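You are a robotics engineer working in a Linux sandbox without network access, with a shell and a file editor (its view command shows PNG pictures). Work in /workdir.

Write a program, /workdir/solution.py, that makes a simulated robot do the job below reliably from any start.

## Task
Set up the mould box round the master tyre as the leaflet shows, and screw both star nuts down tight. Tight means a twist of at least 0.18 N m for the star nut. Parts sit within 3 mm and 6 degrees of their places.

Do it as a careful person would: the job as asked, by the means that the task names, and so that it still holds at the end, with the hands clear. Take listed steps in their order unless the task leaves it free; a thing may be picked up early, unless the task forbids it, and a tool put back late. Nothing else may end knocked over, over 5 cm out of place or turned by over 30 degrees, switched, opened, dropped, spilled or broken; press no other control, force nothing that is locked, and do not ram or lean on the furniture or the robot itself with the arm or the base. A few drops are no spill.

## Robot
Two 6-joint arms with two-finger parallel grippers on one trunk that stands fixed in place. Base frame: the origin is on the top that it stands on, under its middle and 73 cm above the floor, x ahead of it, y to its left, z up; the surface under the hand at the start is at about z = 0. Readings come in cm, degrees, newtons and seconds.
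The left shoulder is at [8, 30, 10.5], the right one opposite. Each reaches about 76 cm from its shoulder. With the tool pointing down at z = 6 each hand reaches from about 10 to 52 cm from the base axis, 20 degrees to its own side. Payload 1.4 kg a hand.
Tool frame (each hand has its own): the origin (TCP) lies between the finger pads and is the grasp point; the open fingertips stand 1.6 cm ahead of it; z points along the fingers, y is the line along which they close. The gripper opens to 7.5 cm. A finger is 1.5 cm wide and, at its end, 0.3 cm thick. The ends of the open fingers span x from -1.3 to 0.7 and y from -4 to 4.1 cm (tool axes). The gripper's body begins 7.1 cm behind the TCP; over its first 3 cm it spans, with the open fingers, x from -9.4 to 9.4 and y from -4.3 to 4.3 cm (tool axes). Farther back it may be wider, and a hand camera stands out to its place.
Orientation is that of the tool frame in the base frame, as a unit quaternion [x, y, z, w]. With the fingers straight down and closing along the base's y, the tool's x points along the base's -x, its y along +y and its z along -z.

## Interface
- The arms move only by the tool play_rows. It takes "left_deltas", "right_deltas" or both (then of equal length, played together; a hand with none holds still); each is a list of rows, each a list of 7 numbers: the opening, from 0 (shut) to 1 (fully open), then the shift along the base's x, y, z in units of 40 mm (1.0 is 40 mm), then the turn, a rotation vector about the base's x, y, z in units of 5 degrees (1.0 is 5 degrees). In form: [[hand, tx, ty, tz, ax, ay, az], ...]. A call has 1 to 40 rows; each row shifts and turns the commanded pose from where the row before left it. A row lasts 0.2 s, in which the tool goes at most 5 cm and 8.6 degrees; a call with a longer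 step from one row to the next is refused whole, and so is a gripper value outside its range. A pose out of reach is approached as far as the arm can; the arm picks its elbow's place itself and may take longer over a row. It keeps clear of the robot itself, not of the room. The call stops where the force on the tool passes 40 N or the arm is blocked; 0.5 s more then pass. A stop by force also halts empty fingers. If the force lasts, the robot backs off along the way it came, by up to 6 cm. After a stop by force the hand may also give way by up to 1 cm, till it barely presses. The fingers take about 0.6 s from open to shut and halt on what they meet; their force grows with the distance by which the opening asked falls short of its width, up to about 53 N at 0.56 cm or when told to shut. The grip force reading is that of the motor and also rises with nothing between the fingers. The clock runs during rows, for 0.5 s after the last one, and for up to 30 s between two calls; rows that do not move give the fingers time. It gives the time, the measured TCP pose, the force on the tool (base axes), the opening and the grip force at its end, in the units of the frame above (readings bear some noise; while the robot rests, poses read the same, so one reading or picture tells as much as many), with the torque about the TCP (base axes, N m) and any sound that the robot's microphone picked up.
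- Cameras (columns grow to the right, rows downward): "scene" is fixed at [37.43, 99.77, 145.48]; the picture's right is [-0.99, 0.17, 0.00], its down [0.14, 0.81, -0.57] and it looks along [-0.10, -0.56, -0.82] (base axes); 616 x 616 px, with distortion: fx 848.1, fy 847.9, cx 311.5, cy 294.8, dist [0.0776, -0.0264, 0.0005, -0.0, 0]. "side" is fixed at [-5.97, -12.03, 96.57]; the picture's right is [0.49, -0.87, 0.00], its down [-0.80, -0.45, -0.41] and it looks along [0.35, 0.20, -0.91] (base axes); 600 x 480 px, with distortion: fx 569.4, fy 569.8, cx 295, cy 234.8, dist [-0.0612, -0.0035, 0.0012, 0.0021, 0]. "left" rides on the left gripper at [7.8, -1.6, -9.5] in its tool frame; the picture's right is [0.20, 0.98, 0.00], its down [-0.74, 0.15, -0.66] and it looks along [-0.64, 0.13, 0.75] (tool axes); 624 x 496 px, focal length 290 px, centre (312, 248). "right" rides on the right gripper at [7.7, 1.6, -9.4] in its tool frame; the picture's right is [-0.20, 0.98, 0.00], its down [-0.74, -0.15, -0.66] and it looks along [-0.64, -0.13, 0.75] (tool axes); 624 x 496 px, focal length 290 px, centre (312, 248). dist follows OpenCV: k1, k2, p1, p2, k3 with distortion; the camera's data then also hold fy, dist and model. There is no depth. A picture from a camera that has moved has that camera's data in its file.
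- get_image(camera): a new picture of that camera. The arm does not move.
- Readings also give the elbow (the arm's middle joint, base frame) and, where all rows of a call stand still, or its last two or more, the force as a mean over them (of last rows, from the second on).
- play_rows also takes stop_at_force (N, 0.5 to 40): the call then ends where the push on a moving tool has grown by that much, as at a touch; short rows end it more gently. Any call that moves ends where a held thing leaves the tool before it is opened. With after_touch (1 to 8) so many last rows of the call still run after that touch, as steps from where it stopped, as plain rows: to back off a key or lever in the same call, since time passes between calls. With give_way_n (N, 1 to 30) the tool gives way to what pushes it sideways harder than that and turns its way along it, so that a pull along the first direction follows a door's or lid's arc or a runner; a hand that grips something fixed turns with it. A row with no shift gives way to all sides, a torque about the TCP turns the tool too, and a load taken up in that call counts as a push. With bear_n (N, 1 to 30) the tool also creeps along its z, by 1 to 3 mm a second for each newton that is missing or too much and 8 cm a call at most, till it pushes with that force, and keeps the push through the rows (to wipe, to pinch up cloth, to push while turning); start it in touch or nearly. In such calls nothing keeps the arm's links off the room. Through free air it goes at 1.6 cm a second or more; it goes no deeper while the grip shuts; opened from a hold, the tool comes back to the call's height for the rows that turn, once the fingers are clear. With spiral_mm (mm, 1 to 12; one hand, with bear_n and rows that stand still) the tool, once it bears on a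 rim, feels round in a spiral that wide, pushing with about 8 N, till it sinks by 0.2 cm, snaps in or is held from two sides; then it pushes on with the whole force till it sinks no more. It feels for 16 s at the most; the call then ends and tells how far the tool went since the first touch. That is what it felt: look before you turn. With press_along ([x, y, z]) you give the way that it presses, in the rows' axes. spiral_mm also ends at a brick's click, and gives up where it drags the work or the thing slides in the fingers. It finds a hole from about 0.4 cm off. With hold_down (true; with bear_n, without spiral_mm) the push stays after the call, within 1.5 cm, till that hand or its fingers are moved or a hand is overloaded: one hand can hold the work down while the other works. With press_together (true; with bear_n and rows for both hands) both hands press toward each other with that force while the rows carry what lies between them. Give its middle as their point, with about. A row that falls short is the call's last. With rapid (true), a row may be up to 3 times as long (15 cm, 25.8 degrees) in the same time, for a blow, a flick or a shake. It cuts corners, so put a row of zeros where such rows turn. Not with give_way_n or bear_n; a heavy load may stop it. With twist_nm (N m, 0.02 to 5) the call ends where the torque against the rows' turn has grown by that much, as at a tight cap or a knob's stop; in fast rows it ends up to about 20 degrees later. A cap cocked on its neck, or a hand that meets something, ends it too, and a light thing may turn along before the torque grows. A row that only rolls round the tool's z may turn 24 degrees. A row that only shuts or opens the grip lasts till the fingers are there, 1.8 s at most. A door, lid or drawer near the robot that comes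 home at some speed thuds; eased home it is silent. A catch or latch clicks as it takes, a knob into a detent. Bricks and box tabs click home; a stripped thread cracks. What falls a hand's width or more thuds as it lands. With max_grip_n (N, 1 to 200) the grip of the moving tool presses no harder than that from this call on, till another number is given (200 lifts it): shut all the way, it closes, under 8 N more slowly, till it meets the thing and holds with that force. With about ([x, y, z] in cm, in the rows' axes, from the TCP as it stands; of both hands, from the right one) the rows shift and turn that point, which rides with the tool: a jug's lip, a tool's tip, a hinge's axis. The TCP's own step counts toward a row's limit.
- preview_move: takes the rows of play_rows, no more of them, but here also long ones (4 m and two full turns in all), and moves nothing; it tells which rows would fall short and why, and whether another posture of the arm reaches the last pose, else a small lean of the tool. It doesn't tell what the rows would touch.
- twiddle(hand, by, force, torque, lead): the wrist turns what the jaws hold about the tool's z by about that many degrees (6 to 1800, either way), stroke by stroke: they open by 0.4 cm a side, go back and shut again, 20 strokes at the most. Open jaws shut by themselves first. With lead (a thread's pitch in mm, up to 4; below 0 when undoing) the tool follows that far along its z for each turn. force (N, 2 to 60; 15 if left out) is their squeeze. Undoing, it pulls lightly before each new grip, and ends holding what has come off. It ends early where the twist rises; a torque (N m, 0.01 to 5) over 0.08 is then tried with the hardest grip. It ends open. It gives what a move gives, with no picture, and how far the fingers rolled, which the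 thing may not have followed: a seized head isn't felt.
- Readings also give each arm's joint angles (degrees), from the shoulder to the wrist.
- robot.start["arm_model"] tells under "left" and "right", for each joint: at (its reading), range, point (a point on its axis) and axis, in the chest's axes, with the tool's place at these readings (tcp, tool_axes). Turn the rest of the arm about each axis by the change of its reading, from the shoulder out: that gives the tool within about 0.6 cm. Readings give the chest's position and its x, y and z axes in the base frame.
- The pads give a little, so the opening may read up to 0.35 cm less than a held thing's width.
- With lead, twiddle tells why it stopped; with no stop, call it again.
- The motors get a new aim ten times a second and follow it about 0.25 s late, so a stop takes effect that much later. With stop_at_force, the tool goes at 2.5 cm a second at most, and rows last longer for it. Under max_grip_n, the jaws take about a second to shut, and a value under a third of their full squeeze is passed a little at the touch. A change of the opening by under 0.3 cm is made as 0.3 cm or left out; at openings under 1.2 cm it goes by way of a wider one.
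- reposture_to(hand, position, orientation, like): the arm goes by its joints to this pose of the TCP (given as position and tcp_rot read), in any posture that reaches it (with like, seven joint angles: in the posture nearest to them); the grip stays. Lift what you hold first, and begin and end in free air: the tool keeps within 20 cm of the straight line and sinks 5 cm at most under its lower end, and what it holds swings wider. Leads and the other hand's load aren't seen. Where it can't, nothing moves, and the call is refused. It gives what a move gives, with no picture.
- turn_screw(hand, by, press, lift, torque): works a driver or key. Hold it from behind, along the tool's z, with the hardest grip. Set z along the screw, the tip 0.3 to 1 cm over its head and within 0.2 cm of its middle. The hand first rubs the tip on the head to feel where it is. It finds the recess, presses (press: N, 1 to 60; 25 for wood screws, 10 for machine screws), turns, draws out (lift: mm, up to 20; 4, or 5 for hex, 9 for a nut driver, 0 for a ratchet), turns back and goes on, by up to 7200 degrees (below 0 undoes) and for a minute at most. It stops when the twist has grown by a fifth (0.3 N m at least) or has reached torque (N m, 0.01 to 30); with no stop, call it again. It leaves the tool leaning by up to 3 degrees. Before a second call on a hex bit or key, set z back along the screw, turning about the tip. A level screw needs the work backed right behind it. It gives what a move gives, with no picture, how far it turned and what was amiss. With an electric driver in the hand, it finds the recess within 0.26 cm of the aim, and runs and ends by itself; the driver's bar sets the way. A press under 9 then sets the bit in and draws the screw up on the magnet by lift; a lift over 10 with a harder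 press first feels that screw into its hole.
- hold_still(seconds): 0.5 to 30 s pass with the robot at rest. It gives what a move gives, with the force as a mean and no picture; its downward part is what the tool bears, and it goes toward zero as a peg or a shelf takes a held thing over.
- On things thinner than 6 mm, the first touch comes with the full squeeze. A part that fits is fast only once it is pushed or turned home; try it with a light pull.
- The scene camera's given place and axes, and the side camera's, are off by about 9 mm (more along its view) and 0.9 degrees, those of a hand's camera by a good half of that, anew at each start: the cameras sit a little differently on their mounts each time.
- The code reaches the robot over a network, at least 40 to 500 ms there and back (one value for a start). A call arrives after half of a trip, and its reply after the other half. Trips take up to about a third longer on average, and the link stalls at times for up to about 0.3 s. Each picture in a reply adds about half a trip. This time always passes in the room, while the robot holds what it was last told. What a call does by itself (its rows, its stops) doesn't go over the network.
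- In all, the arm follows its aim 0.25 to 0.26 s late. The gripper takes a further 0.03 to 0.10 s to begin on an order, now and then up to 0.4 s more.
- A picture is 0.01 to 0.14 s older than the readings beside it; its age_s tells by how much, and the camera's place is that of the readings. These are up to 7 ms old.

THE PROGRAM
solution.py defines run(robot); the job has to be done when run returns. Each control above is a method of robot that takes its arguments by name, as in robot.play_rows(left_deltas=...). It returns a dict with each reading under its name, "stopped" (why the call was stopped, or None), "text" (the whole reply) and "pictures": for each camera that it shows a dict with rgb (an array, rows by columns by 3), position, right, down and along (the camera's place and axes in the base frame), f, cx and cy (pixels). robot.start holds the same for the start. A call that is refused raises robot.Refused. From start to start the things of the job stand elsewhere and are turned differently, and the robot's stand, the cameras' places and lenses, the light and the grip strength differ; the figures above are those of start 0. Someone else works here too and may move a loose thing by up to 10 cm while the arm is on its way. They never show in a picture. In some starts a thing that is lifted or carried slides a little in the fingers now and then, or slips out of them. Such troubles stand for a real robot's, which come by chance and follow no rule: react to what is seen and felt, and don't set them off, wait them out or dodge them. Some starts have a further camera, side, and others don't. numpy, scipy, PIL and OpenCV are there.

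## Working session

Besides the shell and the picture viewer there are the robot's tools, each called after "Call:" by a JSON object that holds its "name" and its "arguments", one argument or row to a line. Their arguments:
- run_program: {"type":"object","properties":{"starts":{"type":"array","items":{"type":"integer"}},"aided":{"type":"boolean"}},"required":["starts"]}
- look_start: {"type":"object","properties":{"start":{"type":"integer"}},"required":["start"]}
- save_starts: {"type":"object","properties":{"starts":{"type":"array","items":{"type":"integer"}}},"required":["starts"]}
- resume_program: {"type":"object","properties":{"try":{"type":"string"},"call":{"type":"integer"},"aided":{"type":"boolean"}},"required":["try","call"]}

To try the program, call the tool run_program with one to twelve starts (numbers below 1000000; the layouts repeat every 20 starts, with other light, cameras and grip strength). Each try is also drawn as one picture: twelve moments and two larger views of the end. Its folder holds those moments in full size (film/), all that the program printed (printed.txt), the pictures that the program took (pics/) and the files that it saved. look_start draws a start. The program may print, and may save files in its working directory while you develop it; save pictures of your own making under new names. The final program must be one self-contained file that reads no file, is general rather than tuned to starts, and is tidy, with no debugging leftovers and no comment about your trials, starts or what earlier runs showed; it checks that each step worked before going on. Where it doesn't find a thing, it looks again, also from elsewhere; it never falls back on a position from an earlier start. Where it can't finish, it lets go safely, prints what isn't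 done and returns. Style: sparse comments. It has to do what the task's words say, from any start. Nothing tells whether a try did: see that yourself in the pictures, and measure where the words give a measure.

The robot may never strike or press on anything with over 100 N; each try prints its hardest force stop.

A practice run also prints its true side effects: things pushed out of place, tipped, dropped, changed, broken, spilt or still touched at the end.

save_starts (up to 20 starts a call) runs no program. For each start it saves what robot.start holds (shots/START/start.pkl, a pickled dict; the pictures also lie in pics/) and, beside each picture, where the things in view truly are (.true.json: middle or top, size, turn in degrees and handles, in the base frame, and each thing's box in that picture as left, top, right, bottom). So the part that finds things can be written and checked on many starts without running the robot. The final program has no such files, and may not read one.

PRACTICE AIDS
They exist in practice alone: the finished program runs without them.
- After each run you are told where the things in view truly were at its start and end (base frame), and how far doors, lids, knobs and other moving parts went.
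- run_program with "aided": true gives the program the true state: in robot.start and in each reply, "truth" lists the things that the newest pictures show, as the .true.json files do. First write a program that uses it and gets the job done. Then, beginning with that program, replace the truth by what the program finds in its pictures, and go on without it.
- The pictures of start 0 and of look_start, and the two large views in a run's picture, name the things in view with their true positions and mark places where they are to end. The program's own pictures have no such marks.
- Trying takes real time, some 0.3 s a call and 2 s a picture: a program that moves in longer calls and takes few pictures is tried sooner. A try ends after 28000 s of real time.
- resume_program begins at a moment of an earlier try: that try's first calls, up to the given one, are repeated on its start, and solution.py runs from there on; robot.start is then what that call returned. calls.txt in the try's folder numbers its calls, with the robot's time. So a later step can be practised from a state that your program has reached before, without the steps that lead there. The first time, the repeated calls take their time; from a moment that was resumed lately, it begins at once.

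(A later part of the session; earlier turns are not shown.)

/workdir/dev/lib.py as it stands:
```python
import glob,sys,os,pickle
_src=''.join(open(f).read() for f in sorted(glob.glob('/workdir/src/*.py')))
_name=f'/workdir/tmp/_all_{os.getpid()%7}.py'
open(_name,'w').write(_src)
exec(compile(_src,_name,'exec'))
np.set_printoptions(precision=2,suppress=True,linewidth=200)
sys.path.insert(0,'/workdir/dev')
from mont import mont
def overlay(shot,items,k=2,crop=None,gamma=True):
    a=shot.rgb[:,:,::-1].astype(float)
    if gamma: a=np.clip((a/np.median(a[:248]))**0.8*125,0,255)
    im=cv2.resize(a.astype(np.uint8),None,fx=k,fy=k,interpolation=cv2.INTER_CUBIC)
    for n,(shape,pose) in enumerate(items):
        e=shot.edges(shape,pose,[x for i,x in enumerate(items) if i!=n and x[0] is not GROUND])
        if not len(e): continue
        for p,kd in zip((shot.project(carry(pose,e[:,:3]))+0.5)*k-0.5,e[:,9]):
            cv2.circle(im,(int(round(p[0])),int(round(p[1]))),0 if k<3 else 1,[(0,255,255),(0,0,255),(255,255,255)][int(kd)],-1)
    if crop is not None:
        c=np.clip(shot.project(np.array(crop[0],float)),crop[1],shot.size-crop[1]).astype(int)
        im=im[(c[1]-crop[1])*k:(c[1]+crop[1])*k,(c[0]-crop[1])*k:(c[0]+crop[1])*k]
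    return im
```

```bash
cd /workdir; cat src/40_arm.py src/50_plan.py
```

```text
# ---------------------------------------------------------------- an arm

FULL_OPENING = 7.5
EYES = {1: nudge([7.76, -1.626, -9.415, -34.376, -27.923, 74.707]),
        -1: nudge([7.775, 1.615, -9.396, -29.458, -36.265, 96.805])}
FOLDED = np.array([0.0, -20, 105, 78, 90, 0])
BASE, JOINTS, EYE, PASSING = slice(0, 6), slice(6, 12), slice(12, 18), slice(18, 24)
PASSING_DOUBT = spread(0.07, 0.07, 0.07, 0.16, 0.16, 0.16)


class Arm:
    """Its state holds the errors of base, joints and hand camera, and a passing one of the tool."""

    def __init__(self, robot, name):
        self.robot, self.name, self.side = robot, name, 1 if name == 'left' else -1
        self.state = np.r_[-34.0, -5.0, np.zeros(22)]
        self.doubt = spread(5, 9, 0.7, 0.7, 0.7, 2, 0.7, 0.7, 1, 2, 2, 2, 0.32, 0.33, 0.62, 0.35, 0.35, 0.35, *[0] * 6)
        self.doubt[PASSING, PASSING] = PASSING_DOUBT
        self.opening, self.reading, self.load, self.other = FULL_OPENING, None, None, None
        self.home, self.parked, self.mat, self.grip_width = FOLDED, False, None, 0.0
        self.note(robot.start)
        self.aim = self.reading

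    def note(self, reply):
        """Takes over the readings of a reply."""
        rot = Rotation.from_quat(reply[self.name + '_tcp_rot']).as_matrix()
        before, self.reading = self.reading, frame(rot, reply[self.name + '_position'])
        self.joints = solve_joints(self.side, self.reading)
        if np.isnan(self.joints).any():
            self.joints = np.delete(reply[self.name + '_joint angles'], 2)
        self.width, self.torque = reply[self.name + '_gripper_width'], reply[self.name + '_wrist_torque']
        self.force = reply[self.name + '_force']
        if before is not None:
            far, angle = apart(before, self.reading)
            kept = np.ones(24)
            kept[PASSING] = np.exp(-min(far + angle / 2, 0.15) - far / 12 - angle / 25)
            self.state, self.doubt = self.state * kept, self.doubt * np.outer(kept, kept)
            self.doubt[PASSING, PASSING] += (1 - kept[-1] ** 2) * PASSING_DOUBT

    def tool_at(self, joints, state=None):
        state = self.state if state is None else state
        return nudge(state[BASE]) @ links(self.side, joints + state[JOINTS])[-1] @ nudge(state[PASSING])

    def joints_for(self, tool):
        joints = solve_joints(self.side, inv(self.base) @ tool @ inv(nudge(self.state[PASSING])))
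        return joints - self.state[JOINTS]

    def room(self, tool):
        return joint_room(self.joints_for(tool))

    @property
    def tool(self):
        return self.tool_at(self.joints)

    @property
    def base(self):
        return nudge(self.state[BASE])

    @property
    def eye(self):
        return EYES[self.side] @ nudge(self.state[EYE])

    def camera_at(self, state):
        return self.tool_at(self.joints, state) @ EYES[self.side] @ nudge(state[EYE])

    def held(self, tool):
        return [(self.load.shape, tool @ self.load.in_hand)] if self.load else []

    def body(self, tool=None, width=None):
        """The gripper and what it holds."""
        tool = self.tool if tool is None else tool
        return gripper(self.side, tool, self.width if width is None else width) + self.held(tool)

    def limbs(self, joints=None):
        frames = links(self.side, self.joints if joints is None else joints)
        return [(limb, self.base @ pose) for limb, pose in zip(LIMBS, frames)]

    def whole(self, joints=None):
        joints = self.joints if joints is None else joints
        return self.body(self.tool_at(joints)) + self.limbs(joints)

    def blockers(self):
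        """What the robot itself puts in the view of the hand's camera."""
        other = self.other
        return [*fingers(self.tool, self.width), (RAIL, self.tool), *gripper(other.side, other.tool, other.width), *other.limbs()]

    def elbow_room(self, joints, others):
        """The room between this arm and itself, the walls and the pieces of the other arm."""
        palm, limbs = (PALMS[self.side], self.tool_at(joints)), self.limbs(joints)
        return min(gap([palm], [limbs[0], (MOUNTS, self.base)], 2.0), gap([palm, *limbs], [(ROOM, STILL)], 2.0),
                   gap([palm, *limbs[1:]], others, 4.0) - 2)

    def fits(self, tool, margin):
        """Whether the arm has room at a pose while the other one is parked."""
        return self.elbow_room(self.joints_for(tool), self.other.whole(self.other.home)) > margin

    # Calibration

    def picture(self):
        shot = Shot(self.robot.get_image(camera=self.name)['pictures'][self.name], self.eye, [])
        self.renew(shot)
        return shot

    def absorb(self, slope, fit):
        """Updates the state from a fit whose step depends on it by the slope."""
        gain = self.doubt @ slope.T @ np.linalg.inv(fit.doubt)
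        self.state = self.state + gain @ fit.step
        self.doubt = self.doubt + gain @ (fit.left - fit.doubt) @ gain.T

    def find_fingers(self, shot):
        """Calibrates the camera's place on the hand from the fingers' outline."""
        slope = -np.eye(24)[EYE]
        shot.camera, shot.blockers = self.eye, []
        fit = Fit(make_jaws(self.width), np.eye(4), self.eye, slope @ self.doubt @ slope.T, [shot])
        fit.solve(5000 if self.doubt[EYE, EYE][2, 2] > 0.05 else 0, 8, (12, 9, 6, 4, 3, 2, 1.5))
        if fit.share > 0.7:
            fit.left = np.linalg.inv(0.3 * np.linalg.inv(fit.left) + 0.7 * np.linalg.inv(fit.doubt))
            self.absorb(slope, fit)
        self.renew(shot)
        return fit.share > 0.7

    def renew(self, shot):
        shot.camera, shot.blockers = self.tool @ self.eye, self.blockers()
        shot.blockers += self.held(self.tool) + self.other.held(self.other.tool)

    def find_board(self, shot, board, things):
        """Calibrates the arm from what the picture shows of the board."""
        slope = np.array([offset(inv(self.camera_at(self.state + 0.01 * e)) @ shot.camera) for e in np.eye(24)]).T / 0.01
        for widening in (0, 30):
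            wider = self.doubt.copy()
            wider[PASSING, PASSING] += widening * PASSING_DOUBT
            doubt = slope @ wider @ slope.T
            vague = np.sqrt(np.trace(doubt[:3, :3]) + 0.12 * np.trace(doubt[3:, 3:]))
            fit = Fit(board, STILL, shot.camera, doubt, [shot], things)
            if vague > 4:
                fit.solve(30000, 12, (9, 7, 5, 3.5, 2.5, 2, 1.5, 1.5))
            elif vague > 0.5:
                fit.solve(int(4000 * vague), 4 + vague, (9, 7, 5, 4, 3, 2.5, 2, 1.5))
            else:
                fit.solve(0, reaches=(6, 4, 3, 2.5, 2, 1.5))
            certain = fit.share > 0.65 and fit.found > (120 if vague > 1 else 60)
            shot.located = fit.strain < 40 and (certain or vague < 0.5 and fit.judged < 25 and fit.found > 50)
            if shot.located or vague > 2:
                break
        if shot.located:
            fit.left = np.linalg.inv(0.4 * np.linalg.inv(fit.left) + 0.6 * np.linalg.inv(fit.doubt))
            camera, self.doubt = inv(fit.pose) @ shot.camera, wider
            self.absorb(slope, fit)
            gain = self.doubt @ slope.T @ np.linalg.inv(slope @ self.doubt @ slope.T)
            for _ in range(2):
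                self.state += gain @ offset(inv(camera) @ self.camera_at(self.state))
            self.renew(shot)
            colour = shot.mat_colour([(board, STILL), *things])
            self.mat = self.mat if colour is None else colour
        shot.mat = self.mat
        shot.fit, shot.vague = fit, vague
        return shot.located

    # Motion

    def play(self, poses, **options):
        """Takes the aim of the tool's reading through the poses; tells why it was stopped, if it was."""
        rows, self.parked = [], False
        for pose in poses:
            spin = Rotation.from_matrix(pose[:3, :3] @ self.aim[:3, :3].T).as_rotvec(degrees=True)
            step = (pose - self.aim)[:3, 3]
            count = int(max(np.linalg.norm(step) / 4.5, np.linalg.norm(spin) / 8.3)) + 1
            rows += [np.r_[self.opening / FULL_OPENING, step / 4 / count, spin / 5 / count].tolist()] * count
            self.aim = pose
        for first in range(0, len(rows), 40):
            reply = self.robot.play_rows(**{self.name + '_deltas': rows[first:first + 40]}, **options)
            self.note(reply)
            self.other.note(reply)
            if reply['stopped']:
                self.aim = self.reading
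            if self.load and self.width < 0.5 * self.grip_width:
                part, self.load = self.load, None
                part.pose = self.tool @ part.in_hand
                part.lose()
                raise Trouble(f'the {part.kind.name} left the fingers')
            if reply['stopped']:
                return reply['stopped']
        return None

    def follow(self, poses):
        stopped = self.play(poses)
        if stopped:
            raise Trouble(stopped)

    def reading_for(self, tool):
        joints = self.joints_for(tool)
        if joint_room(joints) < -1:
            raise Trouble('a pose is out of reach')
        return links(self.side, joints)[-1]

    @property
    def aimed(self):
        return self.tool_at(solve_joints(self.side, self.aim))

    def slide(self, tool, pace=1.0, free=True):
        """Moves in a straight line by pace cm a row. In free air this also makes up for the arm's lag."""
        self.aim = self.reading if free else self.aim
        start = self.aimed
        far, angle = apart(start, tool)
        count = max(1, int(np.ceil(max(far / pace, angle / min(6, 4 * pace)))))
        self.follow([self.reading_for(blend(start, tool, (i + 1) / count)) for i in range(count)])

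    def steer(self, tool, point, step, gain=0.65):
        """Shifts the aim by a step and takes up part of the error of a point in the tool across that step."""
        miss = carry(tool, point) - carry(self.tool, point)
        miss -= unit(step) * (miss @ unit(step))
        spin = nudge(np.r_[0, 0, 0, 0.75 * gain * offset(tool @ inv(self.tool))[3:]])
        self.follow([self.reading_for(shift(*(step + gain * miss)) @ about(carry(self.aimed, point), spin) @ self.aimed)])

    def close_in(self, tool, point=(0, 0, 0), up=UP, within=0.07, stride=0.2):
        """Comes down on a pose in free air, in steps that each correct the last one."""
        self.aim = self.reading
        for _ in range(12):
            miss = carry(self.tool, point) - carry(tool, point)
            height = miss @ up
            true = np.linalg.norm(miss - height * up) < within and apart(self.tool, tool)[1] < 6 * within
            if true and abs(height) < 0.12 or (self.tool - self.aimed)[:3, 3] @ up > 0.55:
                break
            self.steer(tool, point, -up * (np.clip(0.8 * height, -stride, stride) + 1e-4))

    def sweep(self, corners):
        """The joint angles on straight lines through the corners, about 2.5 cm apart."""
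        path = []
        for a, b in zip(corners, corners[1:]):
            far, angle = apart(links(self.side, a)[-1], links(self.side, b)[-1])
            count = int(max(abs(b - a).max() / 5, far / 2.5, angle / 6)) + 1
            path += [a + (b - a) * (i + 1) / count for i in range(count)]
        return path

    def raised(self, joints, height):
        return np.clip(self.joints_for(shift(z=height) @ self.tool_at(joints)), JOINT_LOW + 1, JOINT_HIGH - 1)

    def route(self, goal, things):
        """A path of joint angles that keeps clear of the things."""
        others = self.other.whole()

        def clearance(joints):
            return min(gap(self.body(self.tool_at(joints)), things + others, 2.0), self.elbow_room(joints, others))

        ends = [(self.tool_at(joints), clearance(joints)) for joints in (self.joints, goal)]

        def is_clear(joints, margin):
            tool = self.tool_at(joints)
            return clearance(joints) > min(margin, *(free - 0.25 + 0.05 * apart(tool, end)[0] for end, free in ends))

        for margin, detour in itertools.product((1.9, 0.7), ([], [np.r_[(self.joints[0] + goal[0]) / 2, FOLDED[1:]]])):
            for heights in sorted(itertools.product((0, 3, 6, 10, 15), repeat=2), key=sum):
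                first, last = ([self.raised(end, h)] if h else [] for end, h in zip((self.joints, goal), heights))
                if not np.isnan(first + last).any():
                    path = self.sweep([self.joints, *first, *detour, *last, goal])
                    between = [(a + b) / 2 for a, b in zip([self.joints, *path], path)]
                    if all(is_clear(joints, margin) for joints in path + between):
                        return path
        raise NoWay('no free way for the arm')

    def travel(self, goal, things):
        """Goes to a pose, or to joint angles, round the things."""
        goal = self.joints_for(goal) if goal.ndim == 2 else goal
        if joint_room(goal) < 0:
            raise Trouble('a pose is out of reach')
        self.aim = self.reading
        self.follow([links(self.side, joints)[-1] for joints in self.route(goal, things)])
        if apart(self.tool, self.tool_at(goal))[0] > 2.5:
            raise Trouble('the arm did not get there')

    def set_opening(self, width, **options):
        self.opening = float(np.clip(width, 0, FULL_OPENING))
        self.play([self.aim], **options)


# ---------------------------------------------------------------- choosing arm, grasp and stopovers

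Move = collections.namedtuple('Move', 'arm grasp start seat end')
LEAST_GAPE, STOPOVER_COST = 0.7, 6.0


def way_out(tool):
    """The most upward direction in which the fingers slide off what lies between them."""
    return unit(UP - tool[:3, 1] * tool[2, 1])


def finger_room(arm, tool, width, things):
    return min(gap(gripper(arm.side, shift(*height * way_out(tool)) @ tool, width), things, 1.0) for height in (0, 1.2, 3))


class Planner:
    """Finds the cheapest chain of moves that brings a part to a seat.

    Costs are first guessed for all grasps at once, then checked for those that the best chain uses.
    """

    def __init__(self, arms, part, things):
        self.arms, self.part, self.grasps = arms, part, list(part.kind.grasps)
        self.things = [(shape, shift(z=-0.3) if shape is GROUND else pose) for shape, pose in things]
        self.holder = next((arm for arm in arms if arm.load is part), None)
        if self.holder:
            self.grasps.append(Grasp(inv(part.in_hand), self.holder.grip_width + 0.05, 0))
        self.costs, self.checked = {}, set()

    def guess(self, seat):
        tools = seat.variants[:, None] @ np.array([grasp.pose for grasp in self.grasps])
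        lean, slant = np.degrees(np.arccos(np.clip(-tools[..., 2, 2], -1, 1))), abs(tools[..., 2, 1])
        cost = (lean / 30) ** 2 + 8 * slant ** 2 + [grasp.cost / 2 for grasp in self.grasps]
        cost[seat.resting:] += 1
        widths = np.broadcast_to([grasp.width + LEAST_GAPE for grasp in self.grasps], cost.shape)
        costs = np.full((len(tools), len(self.arms), len(self.grasps)), np.inf)
        usable = np.nonzero((lean < 66) & (slant < 0.6))
        tools, cost, widths = tools[usable], cost[usable], widths[usable]
        fingers = np.hstack([carry_all(tools, FINGERS[s].corners) + (s * widths / 2)[:, None, None] * tools[:, None, :3, 1]
                             for s in (1, -1)])
        cost[(fingers[..., 2] - ground_under(fingers)).min(1, initial=1) < -0.12] = np.inf
        for i, arm in enumerate(self.arms):
            room = np.minimum(arm.room(tools), arm.room(shift(z=max((2.5, *seat.gates)) + 1.8) @ tools))
            palm = carry_all(tools, PALMS[arm.side].corners)
            free = (room > 2.5) & ((palm[..., 2] - ground_under(palm)).min(1, initial=1) > 0.4)
            failed = sum(4 * np.exp(-np.square((tools - tool) * (3, 3, 3, 0.5)).sum((1, 2)))
                         for who, tool in self.part.failures if who is arm)
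            costs[usable[0], i, usable[1]] = np.where(free, cost + failed + 6 / np.maximum(room, 1), np.inf)
        return costs

    def check(self, arm, grasp, pose):
        tool = pose @ grasp.pose
        room = finger_room(arm, tool, grasp.width + LEAST_GAPE, self.things)
        if room < 0.04 or not arm.fits(tool, 0.5):
            return np.inf
        if gap(gripper(arm.side, tool, grasp.width + 0.5), [(self.part.shape, pose)], 0.1) < 0.03:
            return np.inf
        return 0.3 / room - 0.3

    def best_chain(self, seats, put, take):
        """The cost and the legs (seat, arm, grasp), taking and putting in turn, from seats[0] to seats[1]."""
        holding, lying = [put[1]], []
        for _ in range(3 if len(seats) > 2 else 0):
            lying.append((take[2:] + holding[-1]).min((1, 2)) + STOPOVER_COST)
            holding.append(np.minimum(put[1], (put[2:] + lying[-1][:, None, None]).min(0)))
        legs, here, total = [], 0, (take[0] + holding[-1]).min()
        while here != 1 and total < np.inf:
            onward = holding.pop()
            arm, grasp = np.unravel_index((take[here] + onward).argmin(), onward.shape)
            legs.append((here, arm, grasp))
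            here = 1 if onward[arm, grasp] == put[1, arm, grasp] else 2 + (put[2:, arm, grasp] + lying.pop()).argmin()
            legs.append((here, arm, grasp))
        return total, legs

    def search(self, seats, limit):
        costs = [self.costs[seat] if seat in self.costs else self.costs.setdefault(seat, self.guess(seat)) for seat in seats]
        put = np.array([cost.min(0) for cost in costs])
        take = np.array([cost[:seat.resting].min(0) for seat, cost in zip(seats, costs)])
        if self.holder:
            take[0], take[:, :, -1] = np.inf, np.inf
            take[0, self.arms.index(self.holder), -1] = 0
        for _ in range(4000):
            total, legs = self.best_chain(seats, put, take)
            if total >= limit:
                break
            poses = []
            for leg, (i, arm, grasp) in enumerate(legs):
                seat, cost = seats[i], costs[i][:, arm, grasp]
                variant = cost[:len(cost) if leg % 2 else seat.resting].argmin()
                poses.append(seat.variants[variant])
                if (seat, variant, arm, grasp) not in self.checked and (leg or not self.holder):
                    self.checked.add((seat, variant, arm, grasp))
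                    extra = self.check(self.arms[arm], self.grasps[grasp], poses[-1])
                    cost[variant] += extra
                    put[i, arm, grasp] = cost.min()
                    take[i, arm, grasp] = max(take[i, arm, grasp], cost[:seat.resting].min())
                    if extra > 0.02:
                        break
            else:
                return Move(self.arms[legs[0][1]], self.grasps[legs[0][2]], poses[0], seats[legs[1][0]], poses[1])
        return None

    def first_move(self, goal, stopovers=list):
        seats = [Seat(self.part.kind, self.part.pose), goal]
        move = self.search(seats, 1.5 * STOPOVER_COST) or self.search(seats + stopovers(), 80)
        if move is None:
            raise Trouble(f'no way to move the {self.part.kind.name}')
        return move
```

```bash
cd /workdir; cat src/60_bench.py; cat dev/trace_.py dev/exp.py
```

```text
# ---------------------------------------------------------------- the bench and what lies on it

LOOKOUTS = [(-10, -22), (9, -24), (-10, 20), (9, 24), (-8, -38), (12, -38), (-12, 0), (8, 0), (-8, 38), (12, 38),
            (19, -28), (19, 28), (-18, -14), (-18, 14), (2, -46), (2, 46)]
SLOTS = {kind: [shift(x, y, MAT_TOP) @ turn('z', 90) for x in RACK_SLOTS]
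         for kind, y in ((LONGS.name, LONG_RACK_Y), (SHORTS.name, SHORT_RACK_Y))}
UPRIGHT = shift(z=WALL_HEIGHT / 2)


class Bench:
    """Knows where things are, and moves the arms to look at them."""

    def __init__(self, robot):
        self.robot, self.arms = robot, [Arm(robot, 'left'), Arm(robot, 'right')]
        self.arms[0].other, self.arms[1].other = self.arms[::-1]
        self.parts = [Part(kind) for kind in (TYRES, BARS, NUTS, NUTS)]
        self.parts += [Part(kind, slot @ UPRIGHT) for kind in (LONGS, SHORTS) for slot in SLOTS[kind.name]]
        self.leaflet = [(LEAFLET, shift(16.2, y)) for y in (-7, 7)]
        self.plate, self.board, self.surveyed = STILL, BOARD, False

    def lying(self, but=None):
        return [(part.shape, part.pose) for part in self.parts
                if part.pose is not None and part.in_hand is None and part is not but]

    def around(self, but=None):
        return [(self.board, STILL), *self.lying(but)]

    def obstacles(self, but=None):
        return [*self.around(but), (GROUND, STILL), (SUPPLIES, STILL), *self.leaflet]

    def go(self, arm, goal):
        if not arm.other.parked:
            self.park(arm.other)
        arm.travel(goal, self.obstacles() + [(MOUNTS, arm.base)])

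    def park(self, arm):
        arm.travel(arm.home, self.obstacles() + [(MOUNTS, arm.base)])
        arm.parked = True

    def look(self, arm):
        shot = arm.picture()
        arm.find_board(shot, self.board, self.lying())
        return shot

    def observe(self, point, distance, earlier=(), arms=None):
        """Takes a picture of a point, from another side than the earlier pictures."""
        views = list(itertools.product(range(0, 360, 15), (-15, 0, 15, 30, 45)))
        tools = np.array([shift(*point) @ pointing(yaw, lean) @ shift(z=-distance) for yaw, lean in views])
        options = []
        for arm in arms or [arm for arm in self.arms if not arm.load]:
            room, eyes = arm.room(tools), (tools @ arm.eye)[:, :3, 3]
            cost = (np.array(views)[:, 1] / 25) ** 2 + 12 / np.maximum(room, 1) + arm.parked
            cost += np.square(arm.joints_for(tools) - arm.joints).sum(1) / 120 ** 2
            cost += sum(5 * np.exp(-np.square(eyes - shot.camera[:3, 3]).sum(1) / 80) for shot in earlier)
            options += [(cost[i], arm, tools[i]) for i in np.flatnonzero(room > 4)]
        for _, arm, tool in sorted(options, key=lambda option: option[0]):
            if gap(arm.body(tool, FULL_OPENING), self.obstacles(), 2.0) > 1.9 and arm.fits(tool, 1.9):
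                arm.opening = FULL_OPENING
                with contextlib.suppress(NoWay):
                    self.go(arm, tool)
                    return self.look(arm)
        return None

    def post_watcher(self, holder, goal):
        """Brings the other hand's camera to face a held wall, which the holder's own sees only edge on."""
        arm, here = holder.other, holder.tool @ holder.load.in_hand
        views = np.array(list(itertools.product(range(0, 360, 20), range(-30, 61, 15), range(-60, 61, 15), (13, 17, 21, 25))))
        point = (here[:3, 3] + goal[:3, 3]) / 2
        tools = np.array([shift(*point) @ pointing(yaw, lean) @ turn('x', sway) @ shift(z=-far) for yaw, lean, sway, far in views])
        room, sights = arm.room(tools), (tools @ arm.eye)[:, :3, 3] - point
        facing, height = abs(unit(sights) @ here[:3, 1]), unit(sights)[:, 2]
        cost = 10 * (0.8 - facing) ** 2 + 10 * (0.55 - height) ** 2 + np.linalg.norm(sights, axis=1) / 10 + 8 / np.maximum(room, 1)
        others = holder.whole() + holder.whole(holder.joints_for(goal @ inv(holder.load.in_hand)))
        arm.opening, things = FULL_OPENING, self.obstacles()
        for i in sorted(np.flatnonzero((room > 4) & (facing > 0.35) & (height > 0.3)), key=cost.__getitem__)[:600]:
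            body = arm.body(tools[i], FULL_OPENING)
            if gap(body, things, 2.0) > 1.9 and gap(body, others, 3.0) > 2.9 and arm.elbow_room(arm.joints_for(tools[i]), others) > 1.9:
                with contextlib.suppress(NoWay):
                    return arm.travel(tools[i], things + [(MOUNTS, arm.base)])
        return None

    def calibrate(self):
        """Finds the cameras' places on the hands and the board's place before each arm."""
        for arm in self.arms:
            arm.find_fingers(Shot(self.robot.start['pictures'][arm.name], arm.eye, []))
            arm.slide(shift(-3, 0, 3) @ arm.tool, 2)
        first, shots = self.arms[0], []
        for arm, (y, yaw) in itertools.product(self.arms * 2, ((12, -15), (6, -40), (18, -30), (2, -10))):
            self.go(arm, arm.base @ shift(25, y * arm.side, 18) @ pointing(yaw * arm.side, 5))
            if self.look(arm).located:
                first = arm
                break
        else:
            raise Trouble('the board was not found')
        first.other.state[BASE] = first.state[BASE]
        first.other.doubt[BASE, BASE] = spread(1, 1, 0.7, 0.7, 0.7, 2)
        for arm in (first, first.other):
            seen = []
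            while sum(shot.located for shot in seen) < 3:
                shot = self.observe((-2, 3 * arm.side, PLATE_TOP), 14, seen, [arm])
                if shot is None or len(seen) > 8:
                    raise Trouble(f'the {arm.name} arm could not be calibrated')
                seen.append(shot)
            arm.find_fingers(arm.picture())
            homes = (np.r_[heading, FOLDED[1:]] for heading in range(-35, 0, 5))
            arm.home = next((home for home in homes if gap(arm.whole(home), [(ROOM, STILL)]) > 3), FOLDED)
            shots += [shot for shot in seen if shot.located]
        return shots

    def find_leaflet(self, shots):
        fits = [Fit(LEAFLET, shift(16.6, y), shift(16.6, y), spread(0.5, 1, 0.05, 0.05, 0.3, 1.5), shots, self.around())
                .solve(0, reaches=(12, 8, 5, 3, 2)) for y in range(-8, 9, 2)]
        best = max(fits, key=lambda fit: fit.found)
        if best.share > 0.3:
            self.leaflet = [(LEAFLET, best.pose)]

    def blobs(self, shot, kind):
        scenery = [*self.leaflet, (SUPPLIES, STILL), *((MOUNTS, arm.base) for arm in self.arms)]
        return [] if shot is None or shot.mat is None else find_blobs(shot, kind, scenery, self.lying())

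    def identify(self, part, blob):
        """Has a closer look at a blob and takes it for the part if the part's shape fits."""
        close = self.blobs(self.observe(blob.where, 5 + part.shape.radius, [blob.shot]), part.kind)
        close = [other for other in close if np.linalg.norm(other.where - blob.where) < 2 + 0.7 * part.shape.radius]
        if close:
            nearest = min(close, key=lambda other: np.linalg.norm(other.where - blob.where))
            fit = fit_blobs(part.kind, [blob, nearest], self.around())
            if fit.share > 0.5 and fit.found > 35:
                part.pose = fit.pose

    def search(self, wanted, lookouts, rounds=1):
        """Looks from one place after another until the wanted parts are found; gives the pictures."""
        shots = []
        for _ in range(rounds):
            tried = []
            for x, y in lookouts:
                if all(part.pose is not None for part in wanted):
                    return shots
                shot = self.observe((x, y, MAT_TOP), 16, shots)
                shots += [shot] if shot else []
                for part in self.parts:
                    for blob in self.blobs(shot, part.kind) if part.pose is None else []:
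                        if part.pose is None and all(kind is not part.kind or np.linalg.norm(where - blob.where) > 2
                                                     for kind, where in tried):
                            tried.append((part.kind, blob.where))
                            self.identify(part, blob)
        return shots

    def survey(self):
        shots = self.calibrate() + self.search(self.parts, LOOKOUTS[:10])
        self.find_leaflet([shot for shot in shots if shot.located])
        self.surveyed = True

    def find(self, part):
        near = np.zeros(2) if part.last_seen is None else part.last_seen[:2]
        self.search([part], sorted([near, *LOOKOUTS], key=lambda spot: np.linalg.norm(spot - near)), 2)
        if part.pose is None:
            raise Trouble(f'the {part.kind.name} was not found')

    def locate(self, part, shot):
        """Brings a lying part's pose up to date; tells whether it is still about there."""
        guesses = levelled(part.kind, part.pose), part.pose
        doubts = (0.3, 0.3, 0.08, 0.3, 0.3, 12 / part.shape.radius), (0.4, 0.4, 0.3, 5, 5, 15 / part.shape.radius)
        if apart(*guesses)[1] > 8:
            guesses, doubts = (part.pose, part.pose), ((0.2, 0.2, 0.15, 2, 2, 3), doubts[1])
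        fit = refit(part.shape, guesses, shift(*part.pose[:3, 3]), doubts, [shot], self.around(part))
        if fit.share > 0.4 and fit.found > 25:
            part.pose = fit.pose
        return part.pose is fit.pose

    def check_hold(self, arm):
        """Looks how the held part sits in the fingers, with the other hand's camera too if that is watching."""
        part, shots = arm.load, []
        for viewer in [arm] if arm.other.parked else [arm.other, arm]:
            shots.append(self.look(viewer))
            shots[-1].blockers = viewer.blockers()
        sure = 0.05 * len(shots)
        doubts = (sure, 0.03, sure, 0.25, 6 * sure, 0.4), (0.4, 0.03, 0.4, 0.25, 7, 0.4)
        fit = refit(part.shape, [arm.tool @ part.clamped(part.in_hand)] * 2, arm.tool, doubts, shots, self.around())
        if fit.share > 0.4:
            part.in_hand = inv(arm.tool) @ fit.pose

    def follow_plate(self, shots):
        """Measures the base plate against the mat; gives how it has moved, if it has."""
        views = []
        for shot in shots:
            doubt = spread(0.25, 0.25, 0.25, 0.5, 0.5, 0.5)
            fit = Fit(MAT, STILL, shot.camera, doubt, [shot], [(PLATE, self.plate), *self.lying()]).solve(reaches=(7, 4, 4, 3, 2, 1.5))
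            views.append(copy.copy(shot))
            views[-1].camera = inv(fit.pose) @ shot.camera
        fit = Fit(PLATE, self.plate, self.plate, spread(0.7, 0.7, 0.01, 0.01, 0.01, 5), views, self.lying()).solve(3000, 6)
        far, angle = apart(self.plate, fit.pose)
        if fit.share < 0.6 or far < 0.12 and angle < 0.6:
            return None
        move = fit.pose @ inv(self.plate)
        self.plate, self.board = fit.pose, make_board(fit.pose)
        return move

    def stopovers(self, part):
        """Places where the part can be put down to be taken again."""
        kind, radius = part.kind, part.shape.radius
        if kind.name in SLOTS:
            on_end = shift(z=part.shape.corners[:, 0].max()) @ ON_END
            poses = [slot @ on_end for slots in SLOTS.values() for slot in slots] + [slot @ UPRIGHT for slot in SLOTS[kind.name]]
            return [Seat(kind, pose, (RACK_TOP - MAT_TOP,)) for pose in poses if gap([(part.shape, pose)], self.lying(part)) > 1]
        ways = {TYRES.name: [STILL], BARS.name: [turn('z', angle) for angle in range(0, 180, 45)]}.get(
            kind.name, [turn('z', angle) for angle in (0, 20, 40)] + [turn('z', angle) @ ON_END for angle in range(0, 360, 30)])
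        seats, spots = [], []
        for x, y in sorted(itertools.product(range(-12, 13, 2), range(-34, 35, 2)), key=lambda spot: np.hypot(spot[0] + 4, spot[1])):
            if len(spots) < 12 and all(np.hypot(x - a, y - b) > 5 for a, b in spots):
                poses = [shift(x, y, MAT_TOP - carry(way, part.shape.corners)[:, 2].min()) @ way for way in ways]
                free = (pose for pose in poses[:4] if gap([(part.shape, pose)], self.around(part), 2.7) > (2.6 if radius < 3 else 1))
                poses = poses if kind is NUTS and next(free, None) is not None else list(free) * (kind is not NUTS)
                spots += [(x, y)] if poses else []
                seats += [Seat(kind, pose, tilts=(20, -20) if radius < 3 else ()) for pose in poses]
        return seats


import lib
from lib import *
import re,time,traceback,functools
T0=time.time()
class Rec:
    def __init__(s,r): s.r=r;s.start=r.start;s.Refused=r.Refused;s.n=0;s.t=0;s.log=[];s.truth=r.start.get('truth')
    def yaws(s,arm):
        if not s.truth: return ''
        return [(t['name'][:8],t['yaw'],t['centre'][2]) for t in s.truth if 'nut' in t['name'] or 'plate' in t['name']]
    def __getattr__(s,k):
        f=getattr(s.r,k)
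        def g(**a):
            r=f(**a);s.n+=1;s.truth=r.get('truth',s.truth);s.t=r.get('time_s',s.t)
            s.log.append((k,a,{x:y for x,y in r.items() if x not in('pictures','truth')}))
            x=' | '.join(l for l in r['text'].split('\n') if not l.startswith(('left','right','chest','time_s','truth','head')))
            x=re.sub(r'hardest press of base.*?stops so far: \d+','',x)
            if k!='get_image' and x.strip(): print('   >>',s.n,x.replace('; the commanded pose is now the measured one','')[:200])
            return r
        return g
G=dict(shots=[],depth=0,fits=[])
def f2(v): return '('+' '.join('%.2f'%x for x in v)+')'
def ps(p): 
    if p is None: return 'None'
    return f2(p[:3,3])+' yaw%.0f tilt%.1f'%(np.degrees(np.arctan2(p[1,0],p[0,0])),np.degrees(np.arccos(np.clip(p[2,2],-1,1))))
def true(name,near):
    tr=G['rec'].truth
    if not tr: return ''
    if 'c' not in G:
        b=[t for t in tr if 'project board' in t['name']]
        if not b: return ''
        G['c']=np.array(b[0]['centre'])*(1,1,0)
    t=[t for t in tr if name.split()[0] in t['name']]
    if not t: return 'TRUE?'
    t=min(t,key=lambda t:np.linalg.norm(np.array(t['centre'])-G['c']-near))
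    return 'TRUE '+f2(np.array(t['centre'])-G['c']-((0,0,1.25*np.cos(np.radians(t['tilt']))) if name=='bar' else 0))+' yaw%.0f tilt%d'%(t['yaw'],t['tilt'])
def say(*a): print('%4d %4.0fs'%(G['rec'].n,G['rec'].t),' '*G['depth'],*a)
def wrap(owner,name,before=None,after=None):
    f=getattr(owner,name)
    def g(*a,**k):
        if before: say(name,before(*a,**k));G['depth']+=1
        t=time.time()
        try: r=f(*a,**k)
        finally:
            if before: G['depth']-=1
        if after:
            x=after(r,*a,**k)
            if x is not None: say(name+':',x,'[%.1fs]'%(time.time()-t) if time.time()-t>4 else '')
        return r
    setattr(owner,name,g)
def fs(f): return 'sh%.2f n%d'%(f.share,f.found)
def on_look(sh,job,a):
    f=sh.fit
    G['shots'].append(dict(pic=dict(rgb=cv2.imencode('.jpg',sh.rgb,[1,97])[1],f=sh.focal,cx=312,cy=248),camera=sh.camera,tool=a.tool,width=a.width,side=a.side,mat=sh.mat,leaflet=job.leaflet[0][1],n=G['rec'].n,
        parts=[(p.kind.name,p.pose if p.in_hand is None else a.tool@p.in_hand) for p in job.parts if p.pose is not None],truth=G['rec'].truth));sh.no=len(G['shots'])-1
    if not sh.located or sh.vague>.6 or f.strain>20: return '#%d %s %s v%.2f %s st%.0f'%(sh.no,a.name,sh.located,sh.vague,fs(f),f.strain)
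def restate(job,a=None):
    G['shots'][-1]['parts']=[(p.kind.name,p.pose if p.in_hand is None else a.tool@p.in_hand) for p in job.parts if p.pose is not None]
_refit=lib.refit
def refit2(shape,guesses,pivot,doubts,shots,things):
    old=Fit.solve;got=[]
    def solve(s,*a,**k): got.append(old(s,*a,**k));return got[-1]
    Fit.solve=solve
    try: r=_refit(shape,guesses,pivot,doubts,shots,things)
    finally: Fit.solve=old
    G['last']='#%s %s %s'%(','.join(str(s.no) for s in shots),'/'.join(fs(f) for f in got),'LOOSE' if r is not got[0] else '')+f2(r.step);G['fit']=r
    if len(shots)>1 and G.get('insp'): say('  ',[k.name for k in(TYRES,LONGS,SHORTS,BARS,NUTS) if k.shape is shape][0],G['last'].split('(')[0],ps(r.pose),true([k.name for k in(TYRES,LONGS,SHORTS,BARS,NUTS) if k.shape is shape][0],r.pose[:3,3]))
    return r
lib.refit=refit2
wrap(Bench,'look',None,on_look)
wrap(Bench,'calibrate',lambda j:'')
wrap(Bench,'find_leaflet',None,lambda r,j,s:ps(j.leaflet[0][1])+' n=%d '%len(j.leaflet)+true('leaflet',np.zeros(3)))
wrap(Bench,'find',lambda j,p:p.kind.name)
wrap(lib,'fit_blobs',None,lambda f,k,b,t:'%s #%d,%d %s %s %s'%(k.name,b[0].shot.no,b[-1].shot.no,fs(f),ps(f.pose),true(k.name,f.pose[:3,3])))
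wrap(Bench,'identify',None,lambda r,j,p,b:None if p.pose is not None else 'REJECT %s #%d %s'%(p.kind.name,b.shot.no,f2(b.where)))
wrap(Bench,'locate',None,lambda r,j,p,s:(restate(j),'%s %s %s %s'%(r,G['last'],ps(p.pose),true(p.kind.name,p.pose[:3,3])))[1])
wrap(Bench,'check_hold',None,lambda r,j,a:(restate(j,a),'%s %s %s'%(G['last'],ps(a.tool@a.load.in_hand),true(a.load.kind.name,a.tool[:3,3])))[1])
wrap(Planner,'first_move',None,lambda m,pl,*a:'%s %s w%.1f lean%.0f/%.0f -> %s checks%d'%(pl.part.kind.name,m.arm.name,m.grasp.width,*[np.degrees(np.arccos(np.clip(-(p@m.grasp.pose)[2,2],-1,1)))*np.sign(-(p@m.grasp.pose)[2,0]) for p in(m.start,m.end)],ps(m.end),len(pl.checked)))
wrap(Bench,'post_watcher',None,lambda r,j,h,g:'NONE' if h.other.parked else f2((h.other.tool@h.other.eye)[:3,3]-g[:3,3]))
wrap(Bench,'follow_plate',None,lambda r,j,s:None if r is None else 'MOVED '+f2(offset(j.plate))+true('base plate',np.zeros(3)))
import io
NAMES={id(v):k for k,v in vars(lib).items() if isinstance(v,(Shape,Kind)) or k=='STILL'}
class Pk(pickle.Pickler):
    def persistent_id(s,o): return 'robot' if isinstance(o,Rec) else NAMES.get(id(o))
class Un(pickle.Unpickler):
    def persistent_load(s,k): return G['rec'] if k=='robot' else getattr(lib,k)
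def checkpoint(job):
    b=io.BytesIO();Pk(b).dump(job);G.setdefault('ck',{})[G['rec'].n]=b.getvalue()
def restore(run,n):
    D=pickle.load(open(glob.glob(f'/workdir/runs/{run}*')[0]+'/log.pkl','rb'));G['c']=D['c'];G['rec'].n=n
    job=Un(io.BytesIO(D['ck'][n])).load()
    for a in job.arms: a.note(G['rec'].start);a.aim=a.reading
    job.resumed=True
    return job
_ns=Job.next_step
def ns(job):
    if 'resumed' not in vars(job): checkpoint(job)
    return _ns(job)
Job.next_step=ns
wrap(Job,'take',lambda j,p,m:p.kind.name)
wrap(Job,'place',lambda j,m:m.arm.load.kind.name)
wrap(Job,'push',None,lambda h,j,a,pose,d,g:None if h<d else 'stop at %.2f (want %.2f) err %s'%(h,d,f2(offset(inv(pose)@a.tool@a.load.in_hand))))
wrap(Job,'inspect',lambda j:G.update(insp=1) or '',lambda r,j:G.update(insp=0))
wrap(Job,'straighten',lambda j,s:ps(s.pose))
wrap(Job,'plan_strokes',None,lambda r,j,s:'%s lean%.0f %d..%d'%(r[0].name,np.degrees(np.arccos(np.clip(-r[1].pose[2,2],-1,1))),r[2][0],r[2][-1]))
wrap(Job,'screw',lambda j,s,*t:ps(s.pose)+str(t))
wrap(Job,'measure_nut',None,lambda r,j,a,s:(restate(j),'#%d %.2f %.0f %s'%(len(G['shots'])-1,*r,true('nut',s.pose[:3,3])))[1])
def traced(robot,body=None):
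    sys.stdout=open('log.txt','w',buffering=1)
    G['rec']=Rec(robot)
    try: (body or lib.run)(G['rec'])
    except Exception: traceback.print_exc(file=sys.stdout)
    finally:
        say('END real %.0fs'%(time.time()-T0))
        pickle.dump(dict(shots=G['shots'],log=G['rec'].log,c=G.get('c'),ck=G.get('ck')),open('log.pkl','wb'))
from trace_ import *
class Exp(Job):
    def measure_nut(self, arm, seat):
        part = seat.part
        for _ in range(2):
            fit = Fit(NUT, part.pose, part.pose, spread(0.15, 0.15, 0.03, 0.3, 0.3, 15), [self.look(arm)], self.around(part))
            if fit.solve(600).share > 0.4:
                angle = np.degrees(np.arctan2(fit.pose[1, 0], fit.pose[0, 0]))
                part.pose = shift(*fit.pose[:2, 3], part.pose[2,3]) @ turn('z', angle)
                say('nut',fs(fit),ps(fit.pose),true('nut',part.pose[:3,3]))
                return angle
        raise Trouble('the nut on the stud was not seen')
    def turn_to(self, seat, total, fine, limit, press=0.4):
        arm, grasp, angles = self.plan_strokes(seat)
        part, opening = seat.part, grasp.width + 1.8
        name='A' if seat.pose[1,3]>0 else 'B'
        def tool_at(angle, rise=0.0): return shift(*part.pose[:3, 3] + rise * UP) @ turn('z', angle) @ grasp.pose
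        def roll(first, last, step, rise=0.0): return [arm.reading_for(tool_at(angle, rise)) for angle in np.linspace(first, last, int(abs(last - first) / step) + 2)]
        def at(first,last): return first + (offset(inv(tool_at((first + last) / 2)) @ arm.tool)[3:] @ grasp.pose[2, :3] + (last - first) / 2)
        if not hasattr(seat,'turned'): seat.turned=0;part.pose[2,3]=8.88
        arm.opening, here = opening, angles[0] - 30
        self.go(arm, tool_at(here, 2.5))
        self.measure_nut(arm, seat)
        arm.close_in(tool_at(here), within=0.2, stride=0.6)
        done=False
        while not done and seat.turned<total-5:
            angle = self.measure_nut(arm, seat)
            first = angles[0] - (angles[0] - angle) % 60
            arm.follow(roll(here, first, 8))
            arm.close_in(tool_at(first), within=0.1)
            arm.set_opening(0, max_grip_n=HARD_GRIP if seat.turned>fine-200 else GRIP)
            last = max(angles[-1], first - 200, first-(total-seat.turned))
            mid = float(np.clip(first-(fine-seat.turned),last,first))
            if mid<first-1: arm.play(roll(first, mid, 8, -0.1), twist_nm=0.5)
            if mid>last+1:
                for pose in roll(mid, last, 3, -press):
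                    stopped = arm.play([pose], twist_nm=0.8)
                    print('step',name,'%.0f lag %.1f tz %.2f Fz %.1f'%(seat.turned+first-at(first,last),offset(inv(arm.reading) @ arm.aim)[5], arm.torque[2], arm.force[2]), [x[1] for x in self.robot.yaws(arm)], stopped or '')
                    if arm.torque[2]>limit or stopped: done=True;break
            here=at(first,last);seat.turned+=first-here
            part.pose = shift(z=PITCH * (here - first) / 360) @ part.pose @ turn('z', here - first)
            print('stroke',name,round(seat.turned),arm.torque)
            arm.slide(arm.tool, free=False)
            arm.set_opening(opening)
        self.withdraw(arm, opening)
    def until_nuts(self):
        for _ in range(60):
            self.leaning=[] if self.seats[-3].part else self.leaning
            if all(s.part for st in self.stages for s in st): return
            if not self.attempt(self.next_step()):
                for arm in self.arms: self.attempt(self.get_clear, arm)
def body(robot):
    n=int(os.getcwd().split('start')[-1]);j=Exp(robot)
    j.until_nuts();A,B=j.stages[-1]
    if not(A.part and B.part): return
    v={5:1,6:2,7:3,8:4,10:1,11:2,12:3,13:4}[n]
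    if v in(1,4): A,B=B,A
    j.turn_to(A,1700 if v<3 else 1000,3000,.5)
    j.turn_to(B,2500,2040,1.0 if v<3 else .7,1.4);j.turn_to(A,2500,2080,.7,1.4);j.turn_to(B,2500,0,1.1,1.4)
```

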